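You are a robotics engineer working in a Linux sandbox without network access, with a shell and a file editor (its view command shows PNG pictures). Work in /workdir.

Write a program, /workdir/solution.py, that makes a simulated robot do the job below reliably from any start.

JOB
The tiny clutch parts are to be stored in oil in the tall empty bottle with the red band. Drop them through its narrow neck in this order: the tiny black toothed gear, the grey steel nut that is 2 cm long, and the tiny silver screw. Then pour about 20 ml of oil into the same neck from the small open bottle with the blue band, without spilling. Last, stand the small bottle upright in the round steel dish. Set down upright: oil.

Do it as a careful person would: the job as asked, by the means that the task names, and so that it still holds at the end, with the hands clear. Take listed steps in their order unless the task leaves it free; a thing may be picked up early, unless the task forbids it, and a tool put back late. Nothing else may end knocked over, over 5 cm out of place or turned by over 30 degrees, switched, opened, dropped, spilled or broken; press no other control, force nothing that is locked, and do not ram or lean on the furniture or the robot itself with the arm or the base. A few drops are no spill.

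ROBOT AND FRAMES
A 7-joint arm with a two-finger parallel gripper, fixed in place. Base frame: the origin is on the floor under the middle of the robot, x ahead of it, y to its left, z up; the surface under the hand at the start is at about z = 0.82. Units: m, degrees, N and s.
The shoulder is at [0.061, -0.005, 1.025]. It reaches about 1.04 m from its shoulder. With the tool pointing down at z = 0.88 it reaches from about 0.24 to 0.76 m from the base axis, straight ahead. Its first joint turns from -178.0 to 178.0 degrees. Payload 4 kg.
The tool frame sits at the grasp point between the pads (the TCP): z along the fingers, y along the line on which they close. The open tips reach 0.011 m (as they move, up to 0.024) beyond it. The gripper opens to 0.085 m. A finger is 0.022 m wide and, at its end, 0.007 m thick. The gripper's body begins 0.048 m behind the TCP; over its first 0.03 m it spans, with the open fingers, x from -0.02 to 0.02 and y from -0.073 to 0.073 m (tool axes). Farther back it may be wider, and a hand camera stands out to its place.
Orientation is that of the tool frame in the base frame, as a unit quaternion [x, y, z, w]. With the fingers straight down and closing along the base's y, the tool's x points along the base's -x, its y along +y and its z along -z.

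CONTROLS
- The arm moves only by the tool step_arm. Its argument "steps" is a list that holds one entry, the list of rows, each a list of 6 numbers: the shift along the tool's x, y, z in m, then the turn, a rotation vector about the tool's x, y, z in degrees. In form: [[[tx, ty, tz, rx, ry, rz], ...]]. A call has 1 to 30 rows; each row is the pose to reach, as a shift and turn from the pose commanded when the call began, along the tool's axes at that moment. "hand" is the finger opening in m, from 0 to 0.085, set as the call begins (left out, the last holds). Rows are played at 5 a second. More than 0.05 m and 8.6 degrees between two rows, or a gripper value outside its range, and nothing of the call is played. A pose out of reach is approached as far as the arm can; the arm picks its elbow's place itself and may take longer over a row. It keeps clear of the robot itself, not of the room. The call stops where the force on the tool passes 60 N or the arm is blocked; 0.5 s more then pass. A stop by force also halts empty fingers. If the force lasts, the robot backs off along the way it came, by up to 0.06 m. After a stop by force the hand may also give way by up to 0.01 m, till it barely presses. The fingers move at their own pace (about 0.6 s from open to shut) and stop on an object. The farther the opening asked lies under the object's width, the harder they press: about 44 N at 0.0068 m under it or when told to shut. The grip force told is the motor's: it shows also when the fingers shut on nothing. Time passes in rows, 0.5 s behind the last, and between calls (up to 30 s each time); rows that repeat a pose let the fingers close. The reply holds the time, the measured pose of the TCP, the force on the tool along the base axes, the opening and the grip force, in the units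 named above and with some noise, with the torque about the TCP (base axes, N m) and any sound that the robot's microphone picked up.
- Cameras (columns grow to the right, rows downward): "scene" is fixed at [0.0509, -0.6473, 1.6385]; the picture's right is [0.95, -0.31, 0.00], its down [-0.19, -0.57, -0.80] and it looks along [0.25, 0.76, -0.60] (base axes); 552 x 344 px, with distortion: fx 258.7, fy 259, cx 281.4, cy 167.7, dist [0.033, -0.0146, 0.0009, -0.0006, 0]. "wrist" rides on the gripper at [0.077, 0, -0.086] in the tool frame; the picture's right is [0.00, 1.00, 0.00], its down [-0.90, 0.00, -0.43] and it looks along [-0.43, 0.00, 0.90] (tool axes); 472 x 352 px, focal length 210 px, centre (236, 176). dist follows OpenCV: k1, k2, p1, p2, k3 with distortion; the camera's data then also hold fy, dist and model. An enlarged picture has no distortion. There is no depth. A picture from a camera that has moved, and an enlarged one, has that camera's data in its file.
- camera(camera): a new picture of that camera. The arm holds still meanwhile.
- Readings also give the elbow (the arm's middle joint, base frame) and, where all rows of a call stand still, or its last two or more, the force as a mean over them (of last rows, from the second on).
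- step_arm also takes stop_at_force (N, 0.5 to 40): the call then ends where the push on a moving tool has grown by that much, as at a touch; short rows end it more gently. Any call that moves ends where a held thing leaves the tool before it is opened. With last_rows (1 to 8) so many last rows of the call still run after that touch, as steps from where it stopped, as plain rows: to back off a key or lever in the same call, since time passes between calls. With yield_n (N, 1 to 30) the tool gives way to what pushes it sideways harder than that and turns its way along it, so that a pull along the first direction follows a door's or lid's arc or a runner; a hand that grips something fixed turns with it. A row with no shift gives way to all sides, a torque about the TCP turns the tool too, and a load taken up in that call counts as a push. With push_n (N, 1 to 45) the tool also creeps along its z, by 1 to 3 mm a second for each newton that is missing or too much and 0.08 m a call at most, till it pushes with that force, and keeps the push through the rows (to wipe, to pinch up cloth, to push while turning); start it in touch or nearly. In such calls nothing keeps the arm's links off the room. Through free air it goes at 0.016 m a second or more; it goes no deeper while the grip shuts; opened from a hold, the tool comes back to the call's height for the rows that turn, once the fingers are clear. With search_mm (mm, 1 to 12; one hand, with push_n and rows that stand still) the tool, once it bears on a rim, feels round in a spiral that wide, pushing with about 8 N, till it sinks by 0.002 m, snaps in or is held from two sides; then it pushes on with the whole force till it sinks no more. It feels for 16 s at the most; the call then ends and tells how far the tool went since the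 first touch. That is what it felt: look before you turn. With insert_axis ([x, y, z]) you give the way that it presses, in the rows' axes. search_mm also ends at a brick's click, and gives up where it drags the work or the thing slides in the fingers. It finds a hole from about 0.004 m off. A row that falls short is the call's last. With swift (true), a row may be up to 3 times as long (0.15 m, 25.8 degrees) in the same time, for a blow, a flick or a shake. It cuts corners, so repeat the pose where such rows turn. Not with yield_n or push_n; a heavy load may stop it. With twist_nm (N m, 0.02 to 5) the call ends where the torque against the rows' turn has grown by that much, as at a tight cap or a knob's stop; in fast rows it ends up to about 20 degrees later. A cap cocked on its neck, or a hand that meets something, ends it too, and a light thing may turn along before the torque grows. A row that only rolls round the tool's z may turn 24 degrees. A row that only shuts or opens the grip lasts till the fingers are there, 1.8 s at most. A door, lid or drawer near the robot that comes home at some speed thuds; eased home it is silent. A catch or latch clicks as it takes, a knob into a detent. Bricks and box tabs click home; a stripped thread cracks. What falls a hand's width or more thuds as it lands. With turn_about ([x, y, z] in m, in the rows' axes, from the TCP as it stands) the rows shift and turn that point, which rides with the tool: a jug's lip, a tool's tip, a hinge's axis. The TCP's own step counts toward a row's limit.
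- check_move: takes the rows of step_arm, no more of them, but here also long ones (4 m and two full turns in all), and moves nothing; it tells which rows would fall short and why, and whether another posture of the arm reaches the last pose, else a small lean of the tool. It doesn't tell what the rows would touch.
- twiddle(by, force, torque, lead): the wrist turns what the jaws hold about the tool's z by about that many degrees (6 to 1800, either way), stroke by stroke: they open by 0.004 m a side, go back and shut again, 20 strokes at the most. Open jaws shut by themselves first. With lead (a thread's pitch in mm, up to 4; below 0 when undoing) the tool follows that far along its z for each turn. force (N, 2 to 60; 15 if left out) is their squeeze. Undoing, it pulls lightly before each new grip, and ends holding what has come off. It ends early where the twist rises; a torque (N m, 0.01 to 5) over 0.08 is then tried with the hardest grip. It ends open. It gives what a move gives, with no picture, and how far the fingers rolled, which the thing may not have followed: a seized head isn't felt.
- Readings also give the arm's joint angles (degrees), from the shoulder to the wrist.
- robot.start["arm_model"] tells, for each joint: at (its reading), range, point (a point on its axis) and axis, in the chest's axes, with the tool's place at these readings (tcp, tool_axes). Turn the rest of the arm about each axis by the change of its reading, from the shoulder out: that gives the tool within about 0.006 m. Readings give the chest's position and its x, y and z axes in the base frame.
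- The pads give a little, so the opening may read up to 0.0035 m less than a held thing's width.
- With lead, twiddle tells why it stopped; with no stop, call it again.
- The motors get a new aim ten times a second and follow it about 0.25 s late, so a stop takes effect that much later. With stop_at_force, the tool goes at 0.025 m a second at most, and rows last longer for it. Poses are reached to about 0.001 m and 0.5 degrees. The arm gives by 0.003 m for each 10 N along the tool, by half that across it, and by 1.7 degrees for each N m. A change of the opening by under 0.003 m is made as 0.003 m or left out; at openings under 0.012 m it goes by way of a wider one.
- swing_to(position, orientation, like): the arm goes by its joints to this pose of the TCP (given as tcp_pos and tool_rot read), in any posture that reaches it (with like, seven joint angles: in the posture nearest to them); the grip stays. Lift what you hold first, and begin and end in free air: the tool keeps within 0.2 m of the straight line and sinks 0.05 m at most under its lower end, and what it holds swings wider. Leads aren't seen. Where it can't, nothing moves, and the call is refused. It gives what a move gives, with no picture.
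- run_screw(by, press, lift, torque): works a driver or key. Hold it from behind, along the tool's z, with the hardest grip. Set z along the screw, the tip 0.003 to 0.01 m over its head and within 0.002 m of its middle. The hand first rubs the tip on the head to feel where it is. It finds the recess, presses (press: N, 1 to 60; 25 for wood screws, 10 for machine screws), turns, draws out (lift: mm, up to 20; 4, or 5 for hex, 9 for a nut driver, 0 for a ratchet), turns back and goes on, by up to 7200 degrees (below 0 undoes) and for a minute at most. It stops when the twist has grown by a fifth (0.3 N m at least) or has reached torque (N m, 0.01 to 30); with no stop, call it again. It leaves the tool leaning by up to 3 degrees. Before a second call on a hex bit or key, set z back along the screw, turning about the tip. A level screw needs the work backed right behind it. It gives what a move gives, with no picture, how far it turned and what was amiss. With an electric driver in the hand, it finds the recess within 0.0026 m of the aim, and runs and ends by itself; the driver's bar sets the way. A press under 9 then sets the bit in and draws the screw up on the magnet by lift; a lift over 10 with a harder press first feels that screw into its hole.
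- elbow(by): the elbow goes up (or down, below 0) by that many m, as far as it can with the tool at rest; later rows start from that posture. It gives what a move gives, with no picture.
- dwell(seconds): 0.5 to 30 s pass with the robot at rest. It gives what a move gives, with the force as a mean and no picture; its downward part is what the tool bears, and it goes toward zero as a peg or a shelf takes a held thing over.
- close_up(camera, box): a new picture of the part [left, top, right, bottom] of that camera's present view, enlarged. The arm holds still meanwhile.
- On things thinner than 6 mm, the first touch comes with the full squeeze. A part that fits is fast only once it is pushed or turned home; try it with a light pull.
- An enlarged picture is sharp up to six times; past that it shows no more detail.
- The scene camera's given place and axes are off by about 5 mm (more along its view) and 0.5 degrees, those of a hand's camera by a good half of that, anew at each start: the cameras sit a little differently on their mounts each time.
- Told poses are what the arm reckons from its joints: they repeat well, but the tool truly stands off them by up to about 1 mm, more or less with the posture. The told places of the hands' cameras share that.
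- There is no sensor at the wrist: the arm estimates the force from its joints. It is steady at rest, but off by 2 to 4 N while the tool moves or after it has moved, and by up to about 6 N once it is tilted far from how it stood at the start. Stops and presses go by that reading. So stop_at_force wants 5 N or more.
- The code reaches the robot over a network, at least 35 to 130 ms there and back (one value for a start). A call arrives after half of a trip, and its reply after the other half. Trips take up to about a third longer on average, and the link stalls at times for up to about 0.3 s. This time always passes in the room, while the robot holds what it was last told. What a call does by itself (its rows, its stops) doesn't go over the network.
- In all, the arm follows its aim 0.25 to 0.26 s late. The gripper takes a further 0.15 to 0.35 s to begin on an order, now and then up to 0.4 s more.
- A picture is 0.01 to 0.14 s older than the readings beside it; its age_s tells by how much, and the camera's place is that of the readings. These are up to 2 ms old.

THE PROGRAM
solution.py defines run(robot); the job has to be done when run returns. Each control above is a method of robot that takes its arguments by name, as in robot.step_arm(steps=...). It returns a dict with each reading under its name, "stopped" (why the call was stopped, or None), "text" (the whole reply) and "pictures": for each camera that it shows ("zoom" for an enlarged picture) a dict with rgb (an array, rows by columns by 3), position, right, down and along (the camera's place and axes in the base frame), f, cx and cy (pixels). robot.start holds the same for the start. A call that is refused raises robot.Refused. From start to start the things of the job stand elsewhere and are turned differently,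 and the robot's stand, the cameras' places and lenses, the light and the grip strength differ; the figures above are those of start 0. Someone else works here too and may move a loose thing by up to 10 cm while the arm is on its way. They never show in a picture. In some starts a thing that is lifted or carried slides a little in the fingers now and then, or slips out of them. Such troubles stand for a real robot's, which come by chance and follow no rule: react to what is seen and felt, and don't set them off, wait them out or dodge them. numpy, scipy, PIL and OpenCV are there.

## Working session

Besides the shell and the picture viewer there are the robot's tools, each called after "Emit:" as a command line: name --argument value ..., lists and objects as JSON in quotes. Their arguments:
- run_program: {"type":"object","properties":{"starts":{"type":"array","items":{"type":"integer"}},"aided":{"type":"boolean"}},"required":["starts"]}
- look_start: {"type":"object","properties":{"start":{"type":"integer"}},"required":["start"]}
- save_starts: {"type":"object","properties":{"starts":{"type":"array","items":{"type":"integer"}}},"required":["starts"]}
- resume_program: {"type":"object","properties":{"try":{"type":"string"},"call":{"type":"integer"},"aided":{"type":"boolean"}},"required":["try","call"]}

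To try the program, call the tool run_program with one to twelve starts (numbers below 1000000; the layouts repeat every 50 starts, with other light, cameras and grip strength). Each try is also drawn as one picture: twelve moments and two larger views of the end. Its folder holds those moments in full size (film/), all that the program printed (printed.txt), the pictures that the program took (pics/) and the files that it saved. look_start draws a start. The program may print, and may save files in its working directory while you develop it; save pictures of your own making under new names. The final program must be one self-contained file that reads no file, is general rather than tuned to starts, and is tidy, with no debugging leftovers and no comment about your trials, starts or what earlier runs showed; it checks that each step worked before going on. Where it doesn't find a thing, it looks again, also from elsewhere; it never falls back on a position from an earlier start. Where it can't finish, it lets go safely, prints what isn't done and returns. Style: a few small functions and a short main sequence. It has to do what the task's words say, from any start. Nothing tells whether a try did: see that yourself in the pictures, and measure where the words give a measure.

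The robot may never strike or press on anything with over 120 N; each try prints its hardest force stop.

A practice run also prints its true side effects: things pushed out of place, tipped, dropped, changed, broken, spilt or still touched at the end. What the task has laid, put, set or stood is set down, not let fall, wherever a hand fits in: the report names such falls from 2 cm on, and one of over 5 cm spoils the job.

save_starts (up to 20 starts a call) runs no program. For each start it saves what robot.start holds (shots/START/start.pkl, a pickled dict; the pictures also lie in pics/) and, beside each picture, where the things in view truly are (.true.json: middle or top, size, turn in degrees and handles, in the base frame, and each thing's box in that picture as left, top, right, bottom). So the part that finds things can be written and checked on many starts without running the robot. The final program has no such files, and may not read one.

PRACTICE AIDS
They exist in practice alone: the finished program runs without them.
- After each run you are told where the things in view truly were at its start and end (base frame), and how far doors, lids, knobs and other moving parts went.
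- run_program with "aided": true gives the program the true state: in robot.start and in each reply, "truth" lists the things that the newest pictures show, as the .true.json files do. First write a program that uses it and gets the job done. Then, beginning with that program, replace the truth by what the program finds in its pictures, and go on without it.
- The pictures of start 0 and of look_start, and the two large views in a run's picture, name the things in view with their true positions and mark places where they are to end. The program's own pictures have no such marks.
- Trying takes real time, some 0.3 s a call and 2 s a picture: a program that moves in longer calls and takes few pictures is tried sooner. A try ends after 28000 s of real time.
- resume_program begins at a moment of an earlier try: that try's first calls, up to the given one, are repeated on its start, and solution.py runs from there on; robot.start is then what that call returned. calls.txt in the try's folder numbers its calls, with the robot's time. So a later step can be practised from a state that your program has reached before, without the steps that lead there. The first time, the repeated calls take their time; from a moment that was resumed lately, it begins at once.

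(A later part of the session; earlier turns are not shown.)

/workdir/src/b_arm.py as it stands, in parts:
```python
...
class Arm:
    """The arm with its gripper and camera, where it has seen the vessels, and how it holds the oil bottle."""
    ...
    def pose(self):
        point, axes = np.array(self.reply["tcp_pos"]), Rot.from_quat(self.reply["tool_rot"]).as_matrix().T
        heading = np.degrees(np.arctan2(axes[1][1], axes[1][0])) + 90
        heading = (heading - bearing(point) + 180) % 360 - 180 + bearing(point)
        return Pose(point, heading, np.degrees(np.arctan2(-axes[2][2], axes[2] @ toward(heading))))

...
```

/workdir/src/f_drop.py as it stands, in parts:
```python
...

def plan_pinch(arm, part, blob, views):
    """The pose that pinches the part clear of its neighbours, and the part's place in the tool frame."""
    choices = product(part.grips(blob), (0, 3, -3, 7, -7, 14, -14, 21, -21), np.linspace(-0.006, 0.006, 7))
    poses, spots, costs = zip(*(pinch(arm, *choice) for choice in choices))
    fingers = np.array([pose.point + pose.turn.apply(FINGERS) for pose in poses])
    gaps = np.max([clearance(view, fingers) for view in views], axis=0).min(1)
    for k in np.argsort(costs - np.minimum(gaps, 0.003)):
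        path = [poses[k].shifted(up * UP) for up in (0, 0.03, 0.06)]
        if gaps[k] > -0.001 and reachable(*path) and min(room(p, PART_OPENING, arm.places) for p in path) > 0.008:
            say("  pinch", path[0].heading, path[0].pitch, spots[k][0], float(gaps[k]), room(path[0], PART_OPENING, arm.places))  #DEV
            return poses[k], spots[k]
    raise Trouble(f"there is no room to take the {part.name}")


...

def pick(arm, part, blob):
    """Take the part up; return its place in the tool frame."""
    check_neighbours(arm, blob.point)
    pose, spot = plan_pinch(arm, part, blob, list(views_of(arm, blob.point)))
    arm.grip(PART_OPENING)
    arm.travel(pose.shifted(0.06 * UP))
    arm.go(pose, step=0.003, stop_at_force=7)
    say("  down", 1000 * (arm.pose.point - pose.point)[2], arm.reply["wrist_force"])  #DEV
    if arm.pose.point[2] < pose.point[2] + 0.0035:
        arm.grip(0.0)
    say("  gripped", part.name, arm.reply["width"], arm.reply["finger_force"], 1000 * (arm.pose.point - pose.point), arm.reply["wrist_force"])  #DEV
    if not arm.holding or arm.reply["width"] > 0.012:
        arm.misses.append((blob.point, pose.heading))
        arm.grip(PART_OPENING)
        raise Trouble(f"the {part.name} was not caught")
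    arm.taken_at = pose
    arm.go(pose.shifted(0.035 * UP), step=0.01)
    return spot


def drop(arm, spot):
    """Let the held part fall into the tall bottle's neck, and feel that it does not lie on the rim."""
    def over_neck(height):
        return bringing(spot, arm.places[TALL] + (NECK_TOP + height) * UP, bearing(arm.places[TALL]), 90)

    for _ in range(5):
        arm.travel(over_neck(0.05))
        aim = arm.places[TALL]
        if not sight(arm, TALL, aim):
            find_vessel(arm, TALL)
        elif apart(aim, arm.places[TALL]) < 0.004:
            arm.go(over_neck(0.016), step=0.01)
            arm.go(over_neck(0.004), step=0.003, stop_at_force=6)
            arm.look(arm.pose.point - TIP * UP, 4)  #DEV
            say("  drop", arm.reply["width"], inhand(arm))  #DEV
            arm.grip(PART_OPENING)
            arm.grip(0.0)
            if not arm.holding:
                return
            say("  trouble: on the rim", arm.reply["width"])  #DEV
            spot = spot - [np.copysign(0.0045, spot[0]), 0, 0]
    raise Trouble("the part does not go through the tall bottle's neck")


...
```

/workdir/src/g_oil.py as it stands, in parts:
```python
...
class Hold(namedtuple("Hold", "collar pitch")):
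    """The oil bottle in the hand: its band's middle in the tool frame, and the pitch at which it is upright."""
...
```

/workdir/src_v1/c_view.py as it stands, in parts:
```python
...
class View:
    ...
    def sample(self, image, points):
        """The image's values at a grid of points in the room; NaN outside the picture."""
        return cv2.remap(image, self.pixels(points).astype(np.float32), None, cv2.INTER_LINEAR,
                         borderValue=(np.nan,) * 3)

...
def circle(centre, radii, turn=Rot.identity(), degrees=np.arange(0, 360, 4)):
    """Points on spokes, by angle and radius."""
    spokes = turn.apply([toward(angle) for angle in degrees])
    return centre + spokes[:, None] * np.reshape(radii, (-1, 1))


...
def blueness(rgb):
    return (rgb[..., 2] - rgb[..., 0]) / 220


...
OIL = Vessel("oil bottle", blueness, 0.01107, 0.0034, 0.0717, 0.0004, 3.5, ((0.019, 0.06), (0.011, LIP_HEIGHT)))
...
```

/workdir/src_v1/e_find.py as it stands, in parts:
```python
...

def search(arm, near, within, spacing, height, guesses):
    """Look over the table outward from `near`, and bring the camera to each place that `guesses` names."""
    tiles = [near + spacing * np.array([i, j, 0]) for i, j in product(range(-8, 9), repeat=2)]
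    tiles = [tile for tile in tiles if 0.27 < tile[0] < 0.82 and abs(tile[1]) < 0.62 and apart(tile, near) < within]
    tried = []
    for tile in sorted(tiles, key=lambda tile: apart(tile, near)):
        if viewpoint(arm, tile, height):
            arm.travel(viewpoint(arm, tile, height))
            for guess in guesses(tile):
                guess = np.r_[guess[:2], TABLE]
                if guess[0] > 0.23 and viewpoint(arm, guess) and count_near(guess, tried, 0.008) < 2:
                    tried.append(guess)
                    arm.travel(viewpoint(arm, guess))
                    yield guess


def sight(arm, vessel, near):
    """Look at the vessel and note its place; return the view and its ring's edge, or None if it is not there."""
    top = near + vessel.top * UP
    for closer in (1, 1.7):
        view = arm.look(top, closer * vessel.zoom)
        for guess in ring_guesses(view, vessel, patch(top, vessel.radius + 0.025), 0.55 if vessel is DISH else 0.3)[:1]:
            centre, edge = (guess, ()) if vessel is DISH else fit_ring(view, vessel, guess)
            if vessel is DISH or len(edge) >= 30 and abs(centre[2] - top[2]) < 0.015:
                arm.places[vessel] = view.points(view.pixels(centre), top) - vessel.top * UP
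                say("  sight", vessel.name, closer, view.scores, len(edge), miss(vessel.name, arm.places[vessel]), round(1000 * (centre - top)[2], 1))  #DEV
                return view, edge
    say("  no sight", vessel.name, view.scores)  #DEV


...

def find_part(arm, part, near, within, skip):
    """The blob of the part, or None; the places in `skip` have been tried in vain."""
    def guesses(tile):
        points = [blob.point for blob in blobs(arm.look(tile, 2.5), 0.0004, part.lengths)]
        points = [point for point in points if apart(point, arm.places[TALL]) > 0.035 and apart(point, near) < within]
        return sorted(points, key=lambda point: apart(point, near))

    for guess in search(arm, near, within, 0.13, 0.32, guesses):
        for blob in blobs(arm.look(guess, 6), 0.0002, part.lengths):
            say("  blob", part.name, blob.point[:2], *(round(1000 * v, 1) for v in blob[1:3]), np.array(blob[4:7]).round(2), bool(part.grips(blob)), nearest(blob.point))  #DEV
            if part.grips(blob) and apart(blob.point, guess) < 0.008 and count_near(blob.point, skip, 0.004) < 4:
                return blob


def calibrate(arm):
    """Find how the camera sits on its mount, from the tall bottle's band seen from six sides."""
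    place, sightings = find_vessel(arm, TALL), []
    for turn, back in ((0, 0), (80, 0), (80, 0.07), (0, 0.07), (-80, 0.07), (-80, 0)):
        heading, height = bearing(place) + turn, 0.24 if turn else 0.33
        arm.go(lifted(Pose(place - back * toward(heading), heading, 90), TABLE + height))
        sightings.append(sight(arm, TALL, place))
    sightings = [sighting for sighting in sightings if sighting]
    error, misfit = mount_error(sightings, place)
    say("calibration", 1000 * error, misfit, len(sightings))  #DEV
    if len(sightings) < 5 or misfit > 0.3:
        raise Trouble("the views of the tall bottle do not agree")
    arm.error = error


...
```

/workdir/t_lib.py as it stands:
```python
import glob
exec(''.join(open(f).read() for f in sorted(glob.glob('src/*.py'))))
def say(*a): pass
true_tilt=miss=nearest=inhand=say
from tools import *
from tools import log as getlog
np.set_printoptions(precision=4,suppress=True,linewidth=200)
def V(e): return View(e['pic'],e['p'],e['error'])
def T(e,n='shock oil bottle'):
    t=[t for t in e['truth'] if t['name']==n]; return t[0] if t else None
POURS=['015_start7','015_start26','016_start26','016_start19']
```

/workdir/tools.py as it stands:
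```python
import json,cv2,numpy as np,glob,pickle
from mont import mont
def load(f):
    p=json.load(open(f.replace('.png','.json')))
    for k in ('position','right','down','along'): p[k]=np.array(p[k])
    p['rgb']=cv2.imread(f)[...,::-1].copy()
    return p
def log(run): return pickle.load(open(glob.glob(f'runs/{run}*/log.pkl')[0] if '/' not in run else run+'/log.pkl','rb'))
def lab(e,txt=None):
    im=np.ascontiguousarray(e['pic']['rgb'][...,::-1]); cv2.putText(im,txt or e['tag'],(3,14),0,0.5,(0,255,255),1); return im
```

View /workdir/m.png

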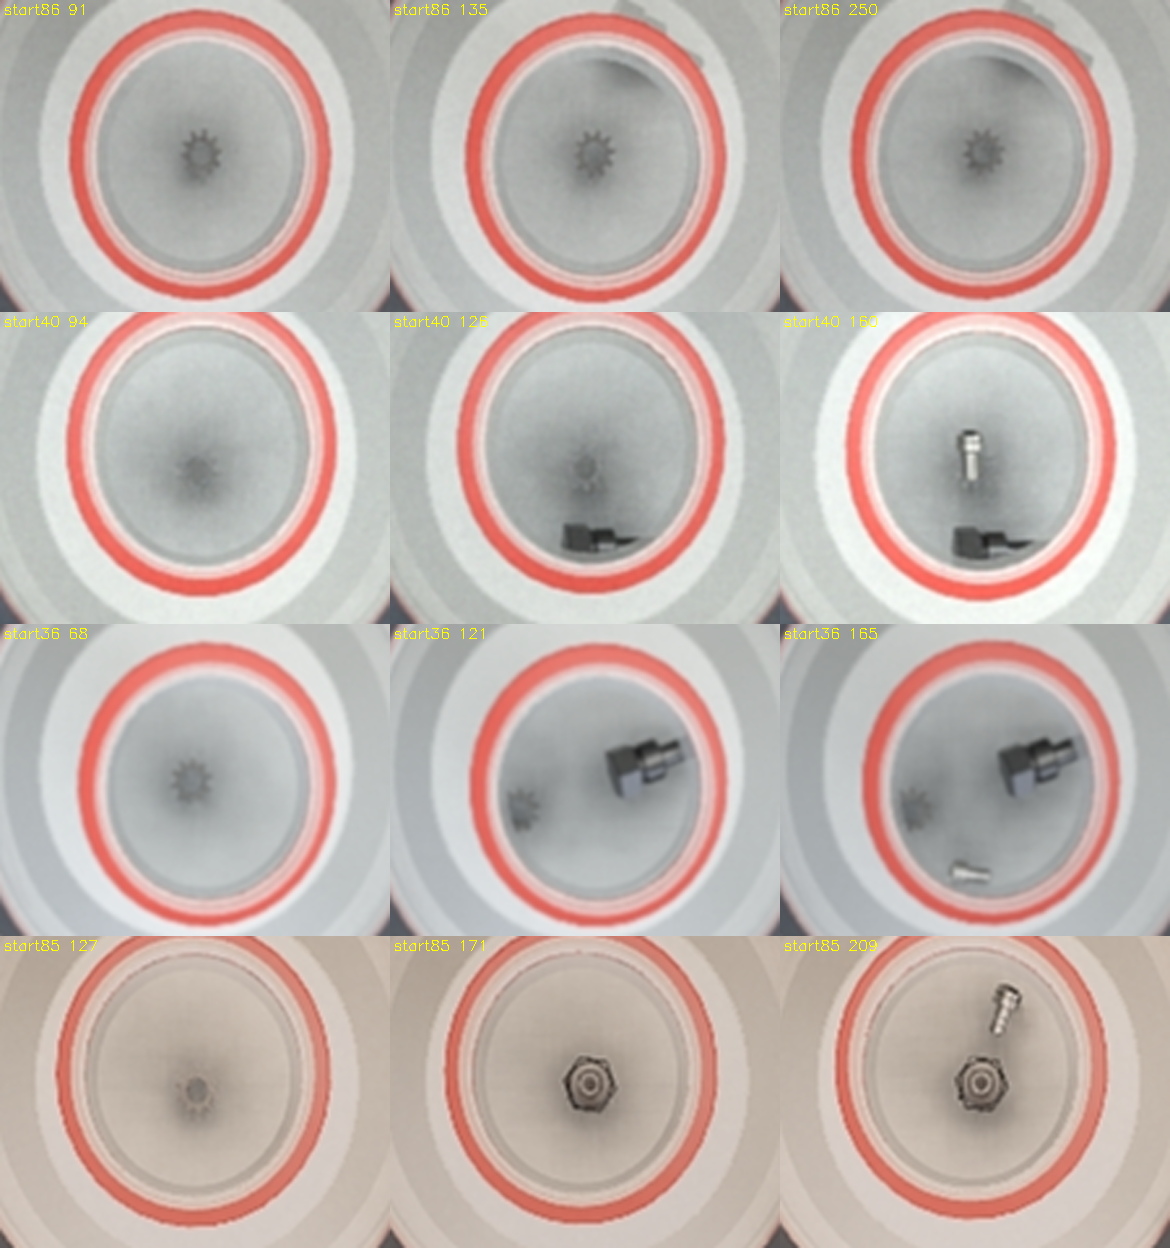

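```bash
cd /workdir; cat vol.py; cat > t_dose.py <<'E'
from t_check import *
def job2(r):
    t=open(r+'/log.txt').read()
    on=re.findall(r'onset (\S+) (\S+)',t)
    if len(on)!=1: return None
    L=getlog(r); tr=[e for e in L if e['tag'].startswith('track') or e['tag'].startswith('level')]
    return r,float(on[0][0]),float(on[0][1]),t
if __name__=='__main__':
    R=sorted(sum((glob.glob(f'runs/{a}*') for a in sys.argv[1:]),[]))
    for r in R:
        t=open(r+'/log.txt').read(); on=re.findall(r'onset (\S+) (\S+)',t)
        lv=re.findall(r'LEVEL (\S+) \S+ outer (\S+)',t)
        if len(on)!=1 or len(lv)<2: continue
        pre,post=t.split('onset')
        a=re.findall(r'tilt (\S+) (\d+)',pre)[-3:]; b=np.array(re.findall(r'tilt (\S+) (\d+)',post),float); top=b[b[:,0]>b[:,0].max()-0.9]
        print(r[5:],lv[0][1],lv[-1][1],on[0][0],round(np.mean([float(y)-float(x) for x,y in a]),1),on[0][1],round(top[:,1].mean(),1),len(re.findall(r'track.*True',t)))
E
python t_dose.py 024 027 029 031 032 | sort -k2 -n
```

```text
import numpy as np
PZ=np.array([1.2,50,54,58,62,66,70,72,88]); PR=np.array([17.8,17.8,17.2,15.3,12.7,10,7.4,6.8,6.8])
def kept(th,lipz=88,lipr=6.8,head=0):
    z=np.linspace(PZ[0],88,870); r=np.interp(z,PZ,PR); t=np.radians(th)
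    lvl=lipz*np.cos(t)-lipr*np.sin(t)+head
    x=np.clip((z*np.cos(t)-lvl)/max(np.sin(t),1e-9)/r,-1,1)
    return np.trapezoid(r*r*(np.arccos(x)-x*np.sqrt(1-x*x)),z)/1000
if __name__=='__main__':
    for th in range(40,100,4): print(th,round(kept(th),1))
024_start23 39 19.5 84 -0.3 96.86 96.8 2
031_start28 39.5 20.75 83 -0.4 95.86 95.6 0
027_start28 40.25 21.25 83 0.0 95.86 96.0 0
031_start118 40.25 22.75 83 -0.7 95.86 95.0 0
031_start23 40.25 20.25 84 -0.7 96.86 96.8 1
024_start21 41.75 20 84 0.1 96.86 96.8 2
024_start25 41.75 21.25 82 -0.7 94.86 94.4 0
031_start22 41.75 20.5 83 0.0 95.86 95.8 3
031_start2 42 22.5 82 0.1 94.86 94.8 1
031_start111 42.25 24.25 81 -0.0 93.86 94.0 0
032_start121 42.25 22 82 0.1 95.11 95.2 2
031_start112 43.5 24 81 0.1 93.86 94.0 0
024_start53 43.75 25.25 83 -0.3 95.86 95.4 0
024_start29 44 23.5 80 1.1 92.86 93.0 1
032_start120 44.25 23.5 81 -0.7 94.11 93.2 0
032_start2 45 30.5 81 1.0 94.11 95.0 0
032_start126 46.25 26.25 80 -0.1 93.11 93.0 0
032_start150 46.25 21.75 79 0.3 92.11 92.2 3
027_start0 46.5 25.75 79 0.1 91.86 92.0 2
024_start55 47 27.75 79 -0.7 91.86 91.2 0
027_start7 47.25 27.75 79 0.0 91.86 91.8 0
031_start113 47.75 29.25 78 -0.1 90.86 91.0 0
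031_start116 48.25 35 78 0.0 90.86 90.8 4
032_start125 48.25 30.75 78 -0.0 91.11 90.8 0
032_start116 48.75 28.25 77 -0.1 90.11 90.0 3
027_start78 49.25 26 79 -1.0 91.86 91.0 1
024_start26 50 31.25 77 -0.7 89.86 89.0 1
032_start127 50 28.5 77 0.1 90.11 90.3 1
024_start52 50.25 32.25 77 -0.6 89.86 89.0 1
032_start129 50.25 28.75 79 -0.4 92.11 92.0 0
032_start128 50.5 28.5 78 -0.0 91.11 91.2 2
032_start151 50.5 31.75 77 -0.0 90.11 90.0 0
031_start117 50.75 31 77 -0.1 89.86 89.6 1
024_start20 51.25 33 76 -0.4 88.86 88.4 0
031_start5 51.5 34 76 -0.4 88.86 88.2 1
032_start124 51.5 31.75 76 -0.0 89.11 89.0 0
031_start119 51.75 32.75 77 -0.3 89.86 89.2 0
024_start72 52 33.75 76 -1.0 88.86 88.2 0
024_start24 52.5 33 76 0.0 88.86 88.6 0
```

```bash
cd /workdir && cat > t_dose2.py <<'E'
import sys,glob,re,numpy as np
X=[]
LV={'042_start35':49.8,'042_start36':39.5,'042_start40':50.4,'042_start85':44.7,'042_start86':40.7,'042_start90':41}
for r in sorted(sum((glob.glob(f'runs/{a}*') for a in sys.argv[1:]),[])):
    t=open(r+'/log.txt').read(); on=re.findall(r'onset (\S+) (\S+)',t)
    lv=re.findall(r'LEVEL (\S+) \S+ outer (\S+)',t)
    if len(on)!=1: continue
    l0=LV.get(r[5:]) or float(lv[0][1])
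    pre,post=t.split('onset')
    rows=re.findall(r'track (\d+) .* tilt (\S+) (\d+)',pre)[-1:]+re.findall(r'track (\d+) .* tilt (\S+) (\d+)',post)[:7]
    rows=np.array(rows,float); bias=np.mean(rows[:,2]-rows[:,1])
    k=np.argmax(rows[:,0]<80)
    X.append((l0,float(on[0][0])+bias,float(on[0][0])+k+bias,r[5:8]=='042'))
    print(r[5:],l0,round(X[-1][1],1),rows[:,0].astype(int),re.findall(r'blue (\S+)',pre)[-3:])
X=np.array(X); A=X[X[:,3]==0]
for j,y in (('first',X[:,1]),('second',X[:,2]),('mean',X[:,1:3].mean(1))):
    p=np.polyfit(A[:,0],y[X[:,3]==0],1); res=y-np.polyval(p,X[:,0]); print(j,p,res[X[:,3]==0].std().round(2),res[X[:,3]==1].round(1))
E
python t_dose2.py 031 032 042 | sort -k2 -n
```

```text
first [ -0.56712162 105.74419343] 0.71 [-1.6 -0.1 -2.3 -0.5 -0.7 -0.5]
mean [ -0.54628145 105.36084682] 0.63 [-1.3 -0.1 -1.5 -0.5 -0.6 -0.4]
second [ -0.52544128 104.9775002 ] 0.74 [-1.  -0.  -0.6 -0.6 -0.6 -0.4]
031_start28 39.5 82.7 [90 83 76 74 73 73 72 69] ['0.6262', '0.6219', '-0.3509']
042_start36 39.5 83.2 [80 75 73 78 74 71 71 66] ['0.5187', '0.3876', '-0.7674']
031_start118 40.25 82.4 [90 78 77 75 74 74 72 71] ['0.6608', '0.6489', '0.1303']
031_start23 40.25 83.5 [75 78 76 75 73 74 71 71] ['0.5274', '0.5274', '-0.4058']
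042_start86 40.7 82.0 [89 79 73 73 70 71 70 78] ['0.5411', '0.5299', '-0.3302']
042_start90 41 82.0 [89 78 74 74 72 70 77 72] ['0.5234', '0.507', '-0.6936']
031_start22 41.75 82.8 [70 69 70 69 67 68 66 68] ['0.8052', '0.5275', '-0.815']
031_start2 42.0 82.0 [61 61 62 58 58 55 54 60] ['0.3549', '0.3379', '-1.312']
031_start111 42.25 81.0 [90 86 77 75 71 71 72 70] ['0.6169', '0.6215', '0.09567']
032_start121 42.25 82.0 [81 76 74 76 71 70 71 72] ['0.6433', '0.3682', '-0.76']
031_start112 43.5 81.0 [90 76 74 72 71 71 70 70] ['0.5211', '0.498', '0.08258']
032_start120 44.25 80.3 [90 77 74 76 72 71 73 71] ['0.5999', '0.1593', '-0.6853']
042_start85 44.7 79.9 [90 76 76 72 69 70 68 69] ['0.2839', '0.2907', '-0.2084']
032_start2 45.0 82.0 [82 76 72 72 75 69 71 71] ['0.5479', '0.545', '-0.2175']
032_start126 46.25 80.0 [90 82 78 76 74 76 73 74] ['0.6999', '0.583', '-0.03195']
032_start150 46.25 79.4 [84 75 74 71 71 71 70 69] ['0.6267', '0.4965', '-0.8805']
031_start113 47.75 78.1 [89 90 75 74 74 71 70 72] ['0.5324', '0.5231', '-0.3734']
031_start116 48.25 78.0 [90 76 73 70 71 74 69 69] ['0.6757', '0.4588', '-0.5191']
032_start125 48.25 78.0 [90 78 76 74 72 71 71 71] ['0.5643', '0.3112', '-0.09243']
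032_start116 48.75 77.0 [90 82 76 73 71 70 69 68] ['0.6805', '0.4862', '-0.718']
042_start35 49.8 75.9 [90 81 75 72 70 70 68 67] ['0.4195', '0.3884', '-0.4565']
032_start127 50.0 77.2 [90 76 74 75 73 71 72 72] ['0.4169', '0.1809', '-0.4608']
032_start129 50.25 78.9 [79 76 74 72 73 70 73 71] ['0.691', '0.6821', '-0.6761']
042_start40 50.4 74.9 [90 90 90 75 72 69 69 69] ['0.6247', '0.6275', '0.1129']
032_start128 50.5 78.0 [90 81 77 74 73 73 74 72] ['0.4811', '0.3023', '-0.1694']
032_start151 50.5 76.8 [88 89 78 72 72 69 68 70] ['0.4743', '0.3595', '-0.9136']
031_start117 50.75 77.0 [90 80 75 73 73 70 74 71] ['0.6004', '0.2714', '-0.374']
031_start5 51.5 75.9 [90 84 77 74 72 72 73 72] ['0.6262', '0.5', '0.1477']
032_start124 51.5 75.9 [81 77 71 70 67 68 69 64] ['0.5256', '0.2376', '-0.1164']
031_start119 51.75 76.6 [64 65 67 67 61 65 64 57] ['0.4701', '0.3083', '-0.9566']
```

```bash
cd /workdir && cat > t_dose3.py <<'E'
import sys
from t_lib import *
import re
from multiprocessing import Pool
LV={'042_start35':49.8,'042_start36':39.5,'042_start40':50.4,'042_start85':44.7,'042_start86':40.7,'042_start90':41}
def job(r):
    t=open(r+'/log.txt').read(); on=re.findall(r'onset (\S+) (\S+)',t); lv=re.findall(r'LEVEL (\S+) \S+ outer (\S+)',t)
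    if len(on)!=1 or not (lv or r[5:] in LV): return
    l0=LV.get(r[5:]) or float(lv[0][1])
    pre=t.split('onset')[0]; m=re.findall(r'track \d+ \[.*?\] \[(.*?)\] (\S+) \w+ tilt (\S+) (\d+)',pre)[-1]
    hold=Hold(np.array(m[0].split(),float)/1000,float(m[1]))
    L=[e for e in getlog(r) if e['tag'].startswith('track<dose')]
    n=len(re.findall(r'blue ',pre)); out=[]
    tl=[Arm.pose.fget(type('A',(),{'reply':{'tcp_pos':e['p'],'tool_rot':e['q']}})).pitch-hold.pitch for e in L]
    k=int(np.argmin([abs(x-float(m[2]))+ (i>len(L)-8)*9 for i,x in enumerate(tl)]))
    for e,x in list(zip(L,tl))[k-2:k+6]:
        v=V(e); c=v.tcp+v.tool.apply(hold.collar)
        b=v.sample(blueness(v.rgb),circle(c,OIL.radius-np.array([0.0008,0.0013,0.0018]),v.tool*hold.turn,range(0,360,2))).mean(1)
        out.append((x,T(e)['tilt'],b[85:96].mean()/np.median(b),(b[45:136]<0.15*np.median(b)).sum()*2))
    return r[5:],l0,np.array(out)
with Pool(2) as p: R=[x for x in p.map(job,sorted(sum((glob.glob(f'runs/{a}*') for a in sys.argv[1:]),[]))) if x]
pickle.dump(R,open('/tmp/dose3.pkl','wb'))
for n,l,o in sorted(R,key=lambda x:x[1]): print(n,l,o[2,1],' '.join(f'{x:5.2f}' for x in o[:,2]),o[:,3].astype(int))
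lv=np.array([x[1] for x in R]); old=np.array([x[0][:3]!='042' for x in R])
for name,f in [(f'blue<{th}',lambda o,th=th:o[:,2]<th) for th in (0.15,0,-0.1,-0.2,-0.3)]+[(f'arc>{a}',lambda o,a=a:o[:,3]>a) for a in (20,30,40,50,60)]:
    y=np.array([o[np.argmax(f(o)),0]+np.mean(o[:,1]-o[:,0]) if f(o).any() else np.nan for _,_,o in R]); g=np.isfinite(y)&old
    p=np.polyfit(lv[g],y[g],1); res=y-np.polyval(p,lv); print(name,'never',np.isnan(y).sum(),'at45',round(np.polyval(p,45),2),'sd',res[g].std().round(2),'range',res[g].min().round(1),res[g].max().round(1),res[~old].round(1))
E
python t_dose3.py 024 027 031 032 042
```

```text
024_start23 39.0 83.0  0.64  0.46 -0.76 -0.84 -0.73 -0.73 -0.74 -0.87 [ 0  0 46 78 76 86 90 94]
031_start28 39.5 83.0  0.63  0.62 -0.35 -0.83 -0.61 -0.93 -0.67 -0.88 [ 0  0 34 50 72 82 84 88]
042_start36 39.5 83.0  0.52  0.39 -0.77 -0.64 -0.61 -0.36 -0.34 -0.70 [ 0  0 60 72 80 84 90 90]
027_start28 40.25 83.0  0.66  0.60 -0.71 -0.94 -0.59 -0.76 -0.67 -0.60 [ 0  0 44 68 72 80 84 86]
031_start118 40.25 82.0  0.66  0.65  0.13 -0.70 -0.77 -0.72 -0.38 -1.09 [ 0  0 16 62 70 78 84 82]
031_start23 40.25 84.0  0.53  0.53 -0.41 -0.61 -0.69 -0.86 -1.26 -1.38 [ 0  0 50 62 66 76 88 88]
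042_start86 40.7 82.0  0.54  0.53 -0.33 -0.67 -0.60 -0.59 -0.70 -0.50 [ 0  0 40 64 78 84 92 90]
042_start90 41 82.0  0.52  0.51 -0.69 -0.87 -0.70 -0.76 -0.68 -0.92 [ 0  0 40 68 82 88 94 98]
024_start21 41.75 84.0  0.67  0.44 -0.59 -0.43 -0.50 -0.38 -0.66 -0.50 [ 0  0 58 72 76 84 86 86]
024_start25 41.75 81.0  0.55  0.56  0.04 -0.60 -0.79 -0.59 -0.66 -0.93 [ 0  0 22 52 70 82 84 88]
031_start22 41.75 83.0  0.81  0.53 -0.81 -0.55 -0.51 -0.55 -0.65 -0.74 [ 0  0 58 62 74 72 78 84]
031_start2 42.0 82.0  0.35  0.34 -1.31 -1.16 -1.21 -1.25 -1.26 -1.09 [  0   0  68  78  86  92  98 100]
031_start111 42.25 81.0  0.62  0.62  0.10 -0.22 -0.86 -0.64 -0.61 -0.85 [ 0  0 16 34 72 78 84 92]
032_start121 42.25 82.0  0.64  0.37 -0.76 -0.57 -0.73 -0.53 -0.47 -0.45 [ 0  0 58 76 82 84 92 94]
031_start112 43.5 81.0  0.52  0.50  0.08 -0.91 -0.95 -0.81 -1.00 -0.83 [ 0  0 28 78 80 84 90 90]
024_start53 43.75 83.0  0.58  0.51 -0.84 -0.84 -0.79 -0.79 -0.88 -0.75 [ 0  0 50 64 76 84 90 86]
024_start29 44.0 81.0  0.49  0.49 -0.39 -0.80 -0.70 -0.72 -0.70 -0.73 [ 0  0 40 64 80 88 94 96]
032_start120 44.25 80.0  0.60  0.16 -0.69 -0.78 -0.69 -0.66 -0.76 -0.93 [ 0  8 50 72 78 86 90 92]
042_start85 44.7 80.0  0.28  0.29 -0.21 -0.93 -1.07 -1.03 -1.01 -1.05 [  0   0  38  76  80  92 102  96]
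032_start2 45.0 82.0  0.55  0.54 -0.22 -0.82 -0.89 -0.85 -0.67 -0.32 [ 0  0 48 70 78 78 94 90]
032_start126 46.25 80.0  0.70  0.58 -0.03 -0.33 -0.61 -0.46 -0.69 -0.63 [ 0  0 32 64 74 74 90 84]
032_start150 46.25 79.0  0.63  0.50 -0.88 -0.72 -0.77 -0.82 -0.79 -0.84 [ 0  0 52 78 76 86 88 92]
027_start0 46.5 79.0  0.54  0.53 -0.56 -1.03 -0.91 -0.93 -1.07 -1.05 [ 0  0 46 70 80 88 90 96]
024_start55 47.0 78.0  0.62  0.58 -0.09 -0.50 -0.62 -0.52 -0.47 -0.60 [ 0  0 32 58 74 84 84 96]
027_start7 47.25 79.0  0.56  0.50 -0.33 -0.64 -0.47 -0.71 -0.55 -0.84 [ 0  0 42 66 78 82 86 88]
031_start113 47.75 78.0  0.53  0.52 -0.37 -0.06 -0.53 -0.75 -0.61 -0.78 [ 0  0 34 48 78 84 82 92]
031_start116 48.25 78.0  0.68  0.46 -0.52 -0.79 -0.94 -0.82 -0.86 -0.83 [  0   0  44  82  88  94  90 102]
032_start125 48.25 78.0  0.56  0.31 -0.09 -0.73 -0.58 -0.63 -0.66 -0.63 [ 0  0 32 66 80 82 90 94]
032_start116 48.75 77.0  0.68  0.49 -0.72 -1.00 -0.99 -0.76 -0.84 -0.87 [ 0  0 46 60 80 84 94 96]
027_start78 49.25 78.0  0.63  0.49 -0.37 -0.89 -0.75 -0.94 -1.08 -1.05 [ 0  0 48 70 70 80 82 88]
042_start35 49.8 76.0  0.42  0.39 -0.46 -0.71 -0.72 -0.58 -0.66 -0.78 [  0   0  56  68  84  86  98 104]
024_start26 50.0 76.0  0.57  0.47 -0.40 -0.74 -0.59 -0.55 -0.71 -0.69 [ 0  0 48 60 84 88 94 96]
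032_start127 50.0 77.0  0.42  0.18 -0.46 -1.03 -0.86 -0.72 -0.69 -0.84 [ 0  6 44 82 82 86 94 98]
024_start52 50.25 76.0  0.71  0.44  0.02 -0.66 -0.64 -0.69 -0.60 -0.69 [ 0  0 24 62 80 86 88 92]
032_start129 50.25 79.0  0.69  0.68 -0.68 -0.48 -0.61 -0.51 -0.60 -0.60 [ 0  0 62 70 80 84 82 90]
042_start40 50.4 75.0  0.62  0.63  0.11 -0.79 -0.74 -0.66 -0.67 -0.76 [ 0  0 12 58 64 82 96 98]
032_start128 50.5 78.0  0.48  0.30 -0.17 -0.88 -0.58 -0.71 -0.71 -0.83 [ 0  0 50 74 78 84 86 82]
032_start151 50.5 77.0  0.47  0.36 -0.91 -0.93 -1.40 -1.05 -0.99 -0.92 [ 0  0 56 68 78 90 90 94]
031_start117 50.75 77.0  0.60  0.27 -0.37 -0.68 -0.71 -0.51 -0.67 -0.59 [ 0  0 54 72 84 88 92 96]
024_start20 51.25 76.0  0.60  0.19 -0.49 -0.92 -0.92 -0.80 -0.71 -0.75 [ 0  8 44 52 80 88 90 90]
031_start5 51.5 76.0  0.63  0.50  0.15 -0.65 -0.98 -0.76 -0.69 -0.74 [ 0  0 14 62 76 88 94 90]
032_start124 51.5 76.0  0.53  0.24 -0.12 -1.69 -1.06 -1.01 -1.09 -0.93 [  0   0  58  78  86  96 102 100]
031_start119 51.75 77.0  0.47  0.31 -0.96 -2.04 -1.14 -1.15 -1.37 -1.36 [  0   0  60  78  92  92 102 104]
024_start72 52.0 75.0  0.33  0.31 -0.17 -1.09 -1.21 -0.89 -1.47 -0.97 [  0   0  46  68  88  94 100 102]
024_start24 52.5 76.0  0.63  0.54 -0.44 -0.81 -0.83 -0.61 -0.50 -0.78 [ 0  0 46 70 84 90 96 92]
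blue<0.15 never 0 at45 80.24 sd 0.79 range -1.0 2.3 [-1.4 -0.4 -1.9 -0.5 -0.7 -0.9]
blue<0 never 0 at45 80.44 sd 0.76 range -1.0 2.2 [-1.5 -0.7 -1.5 -0.7 -1.  -1.2]
blue<-0.1 never 0 at45 80.52 sd 0.77 range -1.1 2.1 [-1.6 -0.8 -1.6 -0.8 -1.  -1.2]
blue<-0.2 never 0 at45 80.56 sd 0.8 range -1.3 1.9 [-1.7 -0.7 -1.7 -0.8 -1.  -1.2]
blue<-0.3 never 0 at45 80.64 sd 0.85 range -1.3 2.2 [-1.7 -0.9 -1.7  0.3 -1.1 -1.3]
arc>20 never 0 at45 80.33 sd 0.78 range -1.1 2.2 [-1.4 -0.6 -1.4 -0.6 -0.8 -1. ]
arc>30 never 0 at45 80.44 sd 0.76 range -1.0 2.2 [-1.5 -0.7 -1.5 -0.7 -1.  -1.2]
arc>40 never 0 at45 80.62 sd 0.78 range -1.1 2.0 [-1.6 -1.  -1.6  0.3 -0.5  0.1]
arc>50 never 0 at45 81.13 sd 0.79 range -1.1 1.8 [-2.1 -1.5 -2.1 -0.2 -1.1 -0.4]
arc>60 never 0 at45 81.52 sd 0.68 range -1.5 1.9 [-1.6 -0.8 -1.4 -0.6 -1.4 -0.7]
```

```bash
cd /workdir && python - <<'E'
def sub(f,a,b):
    s=open(f).read(); assert s.count(a)==1,(f,a,s.count(a)); open(f,'w').write(s.replace(a,b))
s=open('src/f_drop.py').read(); print(s[s.index('def plan_pinch'):s.index('def pick')]); print(s[s.index('def drop'):])
s=open('src/e_find.py').read(); print(s[s.index('def search'):s.index('def sight')]); print(s[s.index('def find_part'):s.index('def calibrate')])
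E
cat dev_dose.py dev_resume.py dev_fall.py
```

```text
def plan_pinch(arm, part, blob, views):
    """The pose that pinches the part clear of its neighbours, and the part's place in the tool frame."""
    choices = product(part.grips(blob), (0, 3, -3, 7, -7, 14, -14, 21, -21), np.linspace(-0.006, 0.006, 7))
    poses, spots, costs = zip(*(pinch(arm, *choice) for choice in choices))
    fingers = np.array([pose.point + pose.turn.apply(FINGERS) for pose in poses])
    gaps = np.max([clearance(view, fingers) for view in views], axis=0).min(1)
    for k in np.argsort(costs - np.minimum(gaps, 0.003)):
        path = [poses[k].shifted(up * UP) for up in (0, 0.03, 0.06)]
        if gaps[k] > -0.001 and reachable(*path) and min(room(p, PART_OPENING, arm.places) for p in path) > 0.008:
            say("  pinch", path[0].heading, path[0].pitch, spots[k][0], float(gaps[k]), room(path[0], PART_OPENING, arm.places))  #DEV
            return poses[k], spots[k]
    raise Trouble(f"there is no room to take the {part.name}")


def views_of(arm, point):
    """Pictures of a point from above and from both sides."""
    for aside in (0, 0.11, -0.11):
        pose = viewpoint(arm, point + aside * toward(bearing(point) + 90))
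        if pose:
            arm.travel(pose)
            yield arm.look(point, 5)



def drop(arm, spot):
    """Let the held part fall into the tall bottle's neck, and feel that it does not lie on the rim."""
    def over_neck(height):
        return bringing(spot, arm.places[TALL] + (NECK_TOP + height) * UP, bearing(arm.places[TALL]), 90)

    for _ in range(5):
        arm.travel(over_neck(0.05))
        aim = arm.places[TALL]
        if not sight(arm, TALL, aim):
            find_vessel(arm, TALL)
        elif apart(aim, arm.places[TALL]) < 0.004:
            arm.go(over_neck(0.016), step=0.01)
            arm.go(over_neck(0.004), step=0.003, stop_at_force=6)
            arm.look(arm.pose.point - TIP * UP, 4)  #DEV
            say("  drop", arm.reply["width"], inhand(arm))  #DEV
            arm.grip(PART_OPENING)
            arm.grip(0.0)
            if not arm.holding:
                return
            say("  trouble: on the rim", arm.reply["width"])  #DEV
            spot = spot - [np.copysign(0.0045, spot[0]), 0, 0]
    raise Trouble("the part does not go through the tall bottle's neck")


def store_part(arm, part):
    """Drop the part through the neck; take it up again if it slips out or is then seen lying beside the bottle."""
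    near, within, fell_over_neck, in_vain = arm.part_place, 1, False, []
    for _ in range(8):
        blob = find_part(arm, part, near, within, in_vain)
        if blob is None and fell_over_neck:
            return
        if blob is None:
            raise Trouble(f"the {part.name} was not found")
        arm.part_place = blob.point
        try:
            drop(arm, pick(arm, part, blob))
            near, within, fell_over_neck = arm.places[TALL], 0.14, True
        except Trouble as trouble:
            say("  trouble", trouble)  #DEV
            if arm.holding:
                raise
            in_vain.append(blob.point)
            near, within = np.r_[arm.pose.point[:2], TABLE], 1
            fell_over_neck = isinstance(trouble, Slip) and apart(near, arm.places[TALL]) < 0.012
    raise Trouble(f"the {part.name} could not be brought into the bottle")

def search(arm, near, within, spacing, height, guesses):
    """Look over the table outward from `near`, and bring the camera to each place that `guesses` names."""
    tiles = [near + spacing * np.array([i, j, 0]) for i, j in product(range(-8, 9), repeat=2)]
    tiles = [tile for tile in tiles if 0.27 < tile[0] < 0.82 and abs(tile[1]) < 0.62 and apart(tile, near) < within]
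    tried = []
    for tile in sorted(tiles, key=lambda tile: apart(tile, near)):
        if viewpoint(arm, tile, height):
            arm.travel(viewpoint(arm, tile, height))
            for guess in guesses(tile):
                guess = np.r_[guess[:2], TABLE]
                if guess[0] > 0.23 and viewpoint(arm, guess) and count_near(guess, tried, 0.008) < 2:
                    tried.append(guess)
                    arm.travel(viewpoint(arm, guess))
                    yield guess



def find_part(arm, part, near, within, skip):
    """The blob of the part, or None; the places in `skip` have been tried in vain."""
    def guesses(tile):
        points = [blob.point for blob in blobs(arm.look(tile, 2.5), 0.0004, part.lengths)]
        points = [point for point in points if apart(point, arm.places[TALL]) > 0.035 and apart(point, near) < within]
        return sorted(points, key=lambda point: apart(point, near))

    for guess in search(arm, near, within, 0.13, 0.32, guesses):
        for blob in blobs(arm.look(guess, 6), 0.0002, part.lengths):
            say("  blob", part.name, blob.point[:2], *(round(1000 * v, 1) for v in blob[1:3]), np.array(blob[4:7]).round(2), bool(part.grips(blob)), nearest(blob.point))  #DEV
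            if part.grips(blob) and apart(blob.point, guess) < 0.008 and count_near(blob.point, skip, 0.004) < 4:
                return blob



def dev_main(robot):
    arm=Arm(robot); survey(arm)
    def go(arm):
        take_bottle(arm)
        heading = bearing(find_vessel(arm, TALL)) + 85 * arm.side
        level(arm)
        arm.places[TALL]=arm.places[TALL]-0.075*toward(heading)
        for tilt in (0,20,40,52,62):
            track(arm); tilt_to(arm,heading,tilt)
        dose(arm,heading,62)
        tilt_to(arm,heading,60,40,0)
        level(arm)
    say(attempt(arm,go))

def dev_main(robot):
    arm=Arm(robot); arm.error=np.array([9.694395493747278e-07, -0.0001563248926847817, 0.001348650518830684, -0.0032526670834650733, -0.0014692937111355307, 0.0006118078191907639])
    arm.places={TALL:np.array([0.519,-0.031,TABLE]),OIL:np.array([0.314,0.006,TABLE]),DISH:np.array([0.564,-0.385,TABLE])}
    arm.hold=first_hold(); arm.taken_at=arm.pose.shifted(-0.03*UP)
    def first(arm):
        if arm.hold: track(arm)
        pour_oil(arm)
    for step in (first,stand_in_dish): say('STEP',attempt(arm,step))
_drop=drop; _n={}
def drop(arm,spot):
    k=_n[len(_done)]=_n.get(len(_done),0)+1
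    if k>3: _drop(arm,spot); _done.append(1); return
    rng=np.random.default_rng(len(OUT))
    while True:
        p=np.r_[rng.uniform(0.4,0.58),rng.uniform(-0.15,0.15),TABLE]
        if min(apart(p,q) for q in arm.places.values())>0.075: break
    arm.travel(Pose(p,bearing(p),90).at_height(SAFE_HEIGHT))
    back=Rot.from_quat(arm.reply['tool_rot']).inv(); d=back.apply(0.025*toward(bearing(p)+200))
    arm.reply=arm.robot.step_arm(steps=[[[*(d*i),0,0,0] for i in (1,2,3,4,4)]],hand=PART_OPENING); say('FALL',p)
    raise Trouble('let fall')
_done=[]
def dev_main(robot):
    arm=Arm(robot); attempt(arm,survey)
    for part in (GEAR,NUT,SCREW):
        say('STEP',part.name); say('RESULT',attempt(arm,lambda arm: store_part(arm,part)))
        if len(_done)<1+(GEAR,NUT,SCREW).index(part): _done.append(0)
```

```bash
cd /workdir && wc -l src/*.py && cat build.py
```

```text
   37 src/a_head.py
  206 src/b_arm.py
  132 src/c_view.py
  100 src/d_parts.py
  106 src/e_find.py
  111 src/f_drop.py
  196 src/g_oil.py
   33 src/h_main.py
  921 total
import sys,glob,re
core=''.join(open(f).read() for f in sorted(glob.glob('src/*.py')))
if len(sys.argv)>1 and sys.argv[1]=='final':
    core=''.join(l for l in core.splitlines(True) if not l.rstrip().endswith('#DEV'))
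else:
    core+=''.join('\n\n'+open(f).read() for f in sys.argv[1:])+open('dev_hook.py').read()
open('solution.py','w').write(core); compile(core,'solution.py','exec'); print(len(core.splitlines()),'lines')
```

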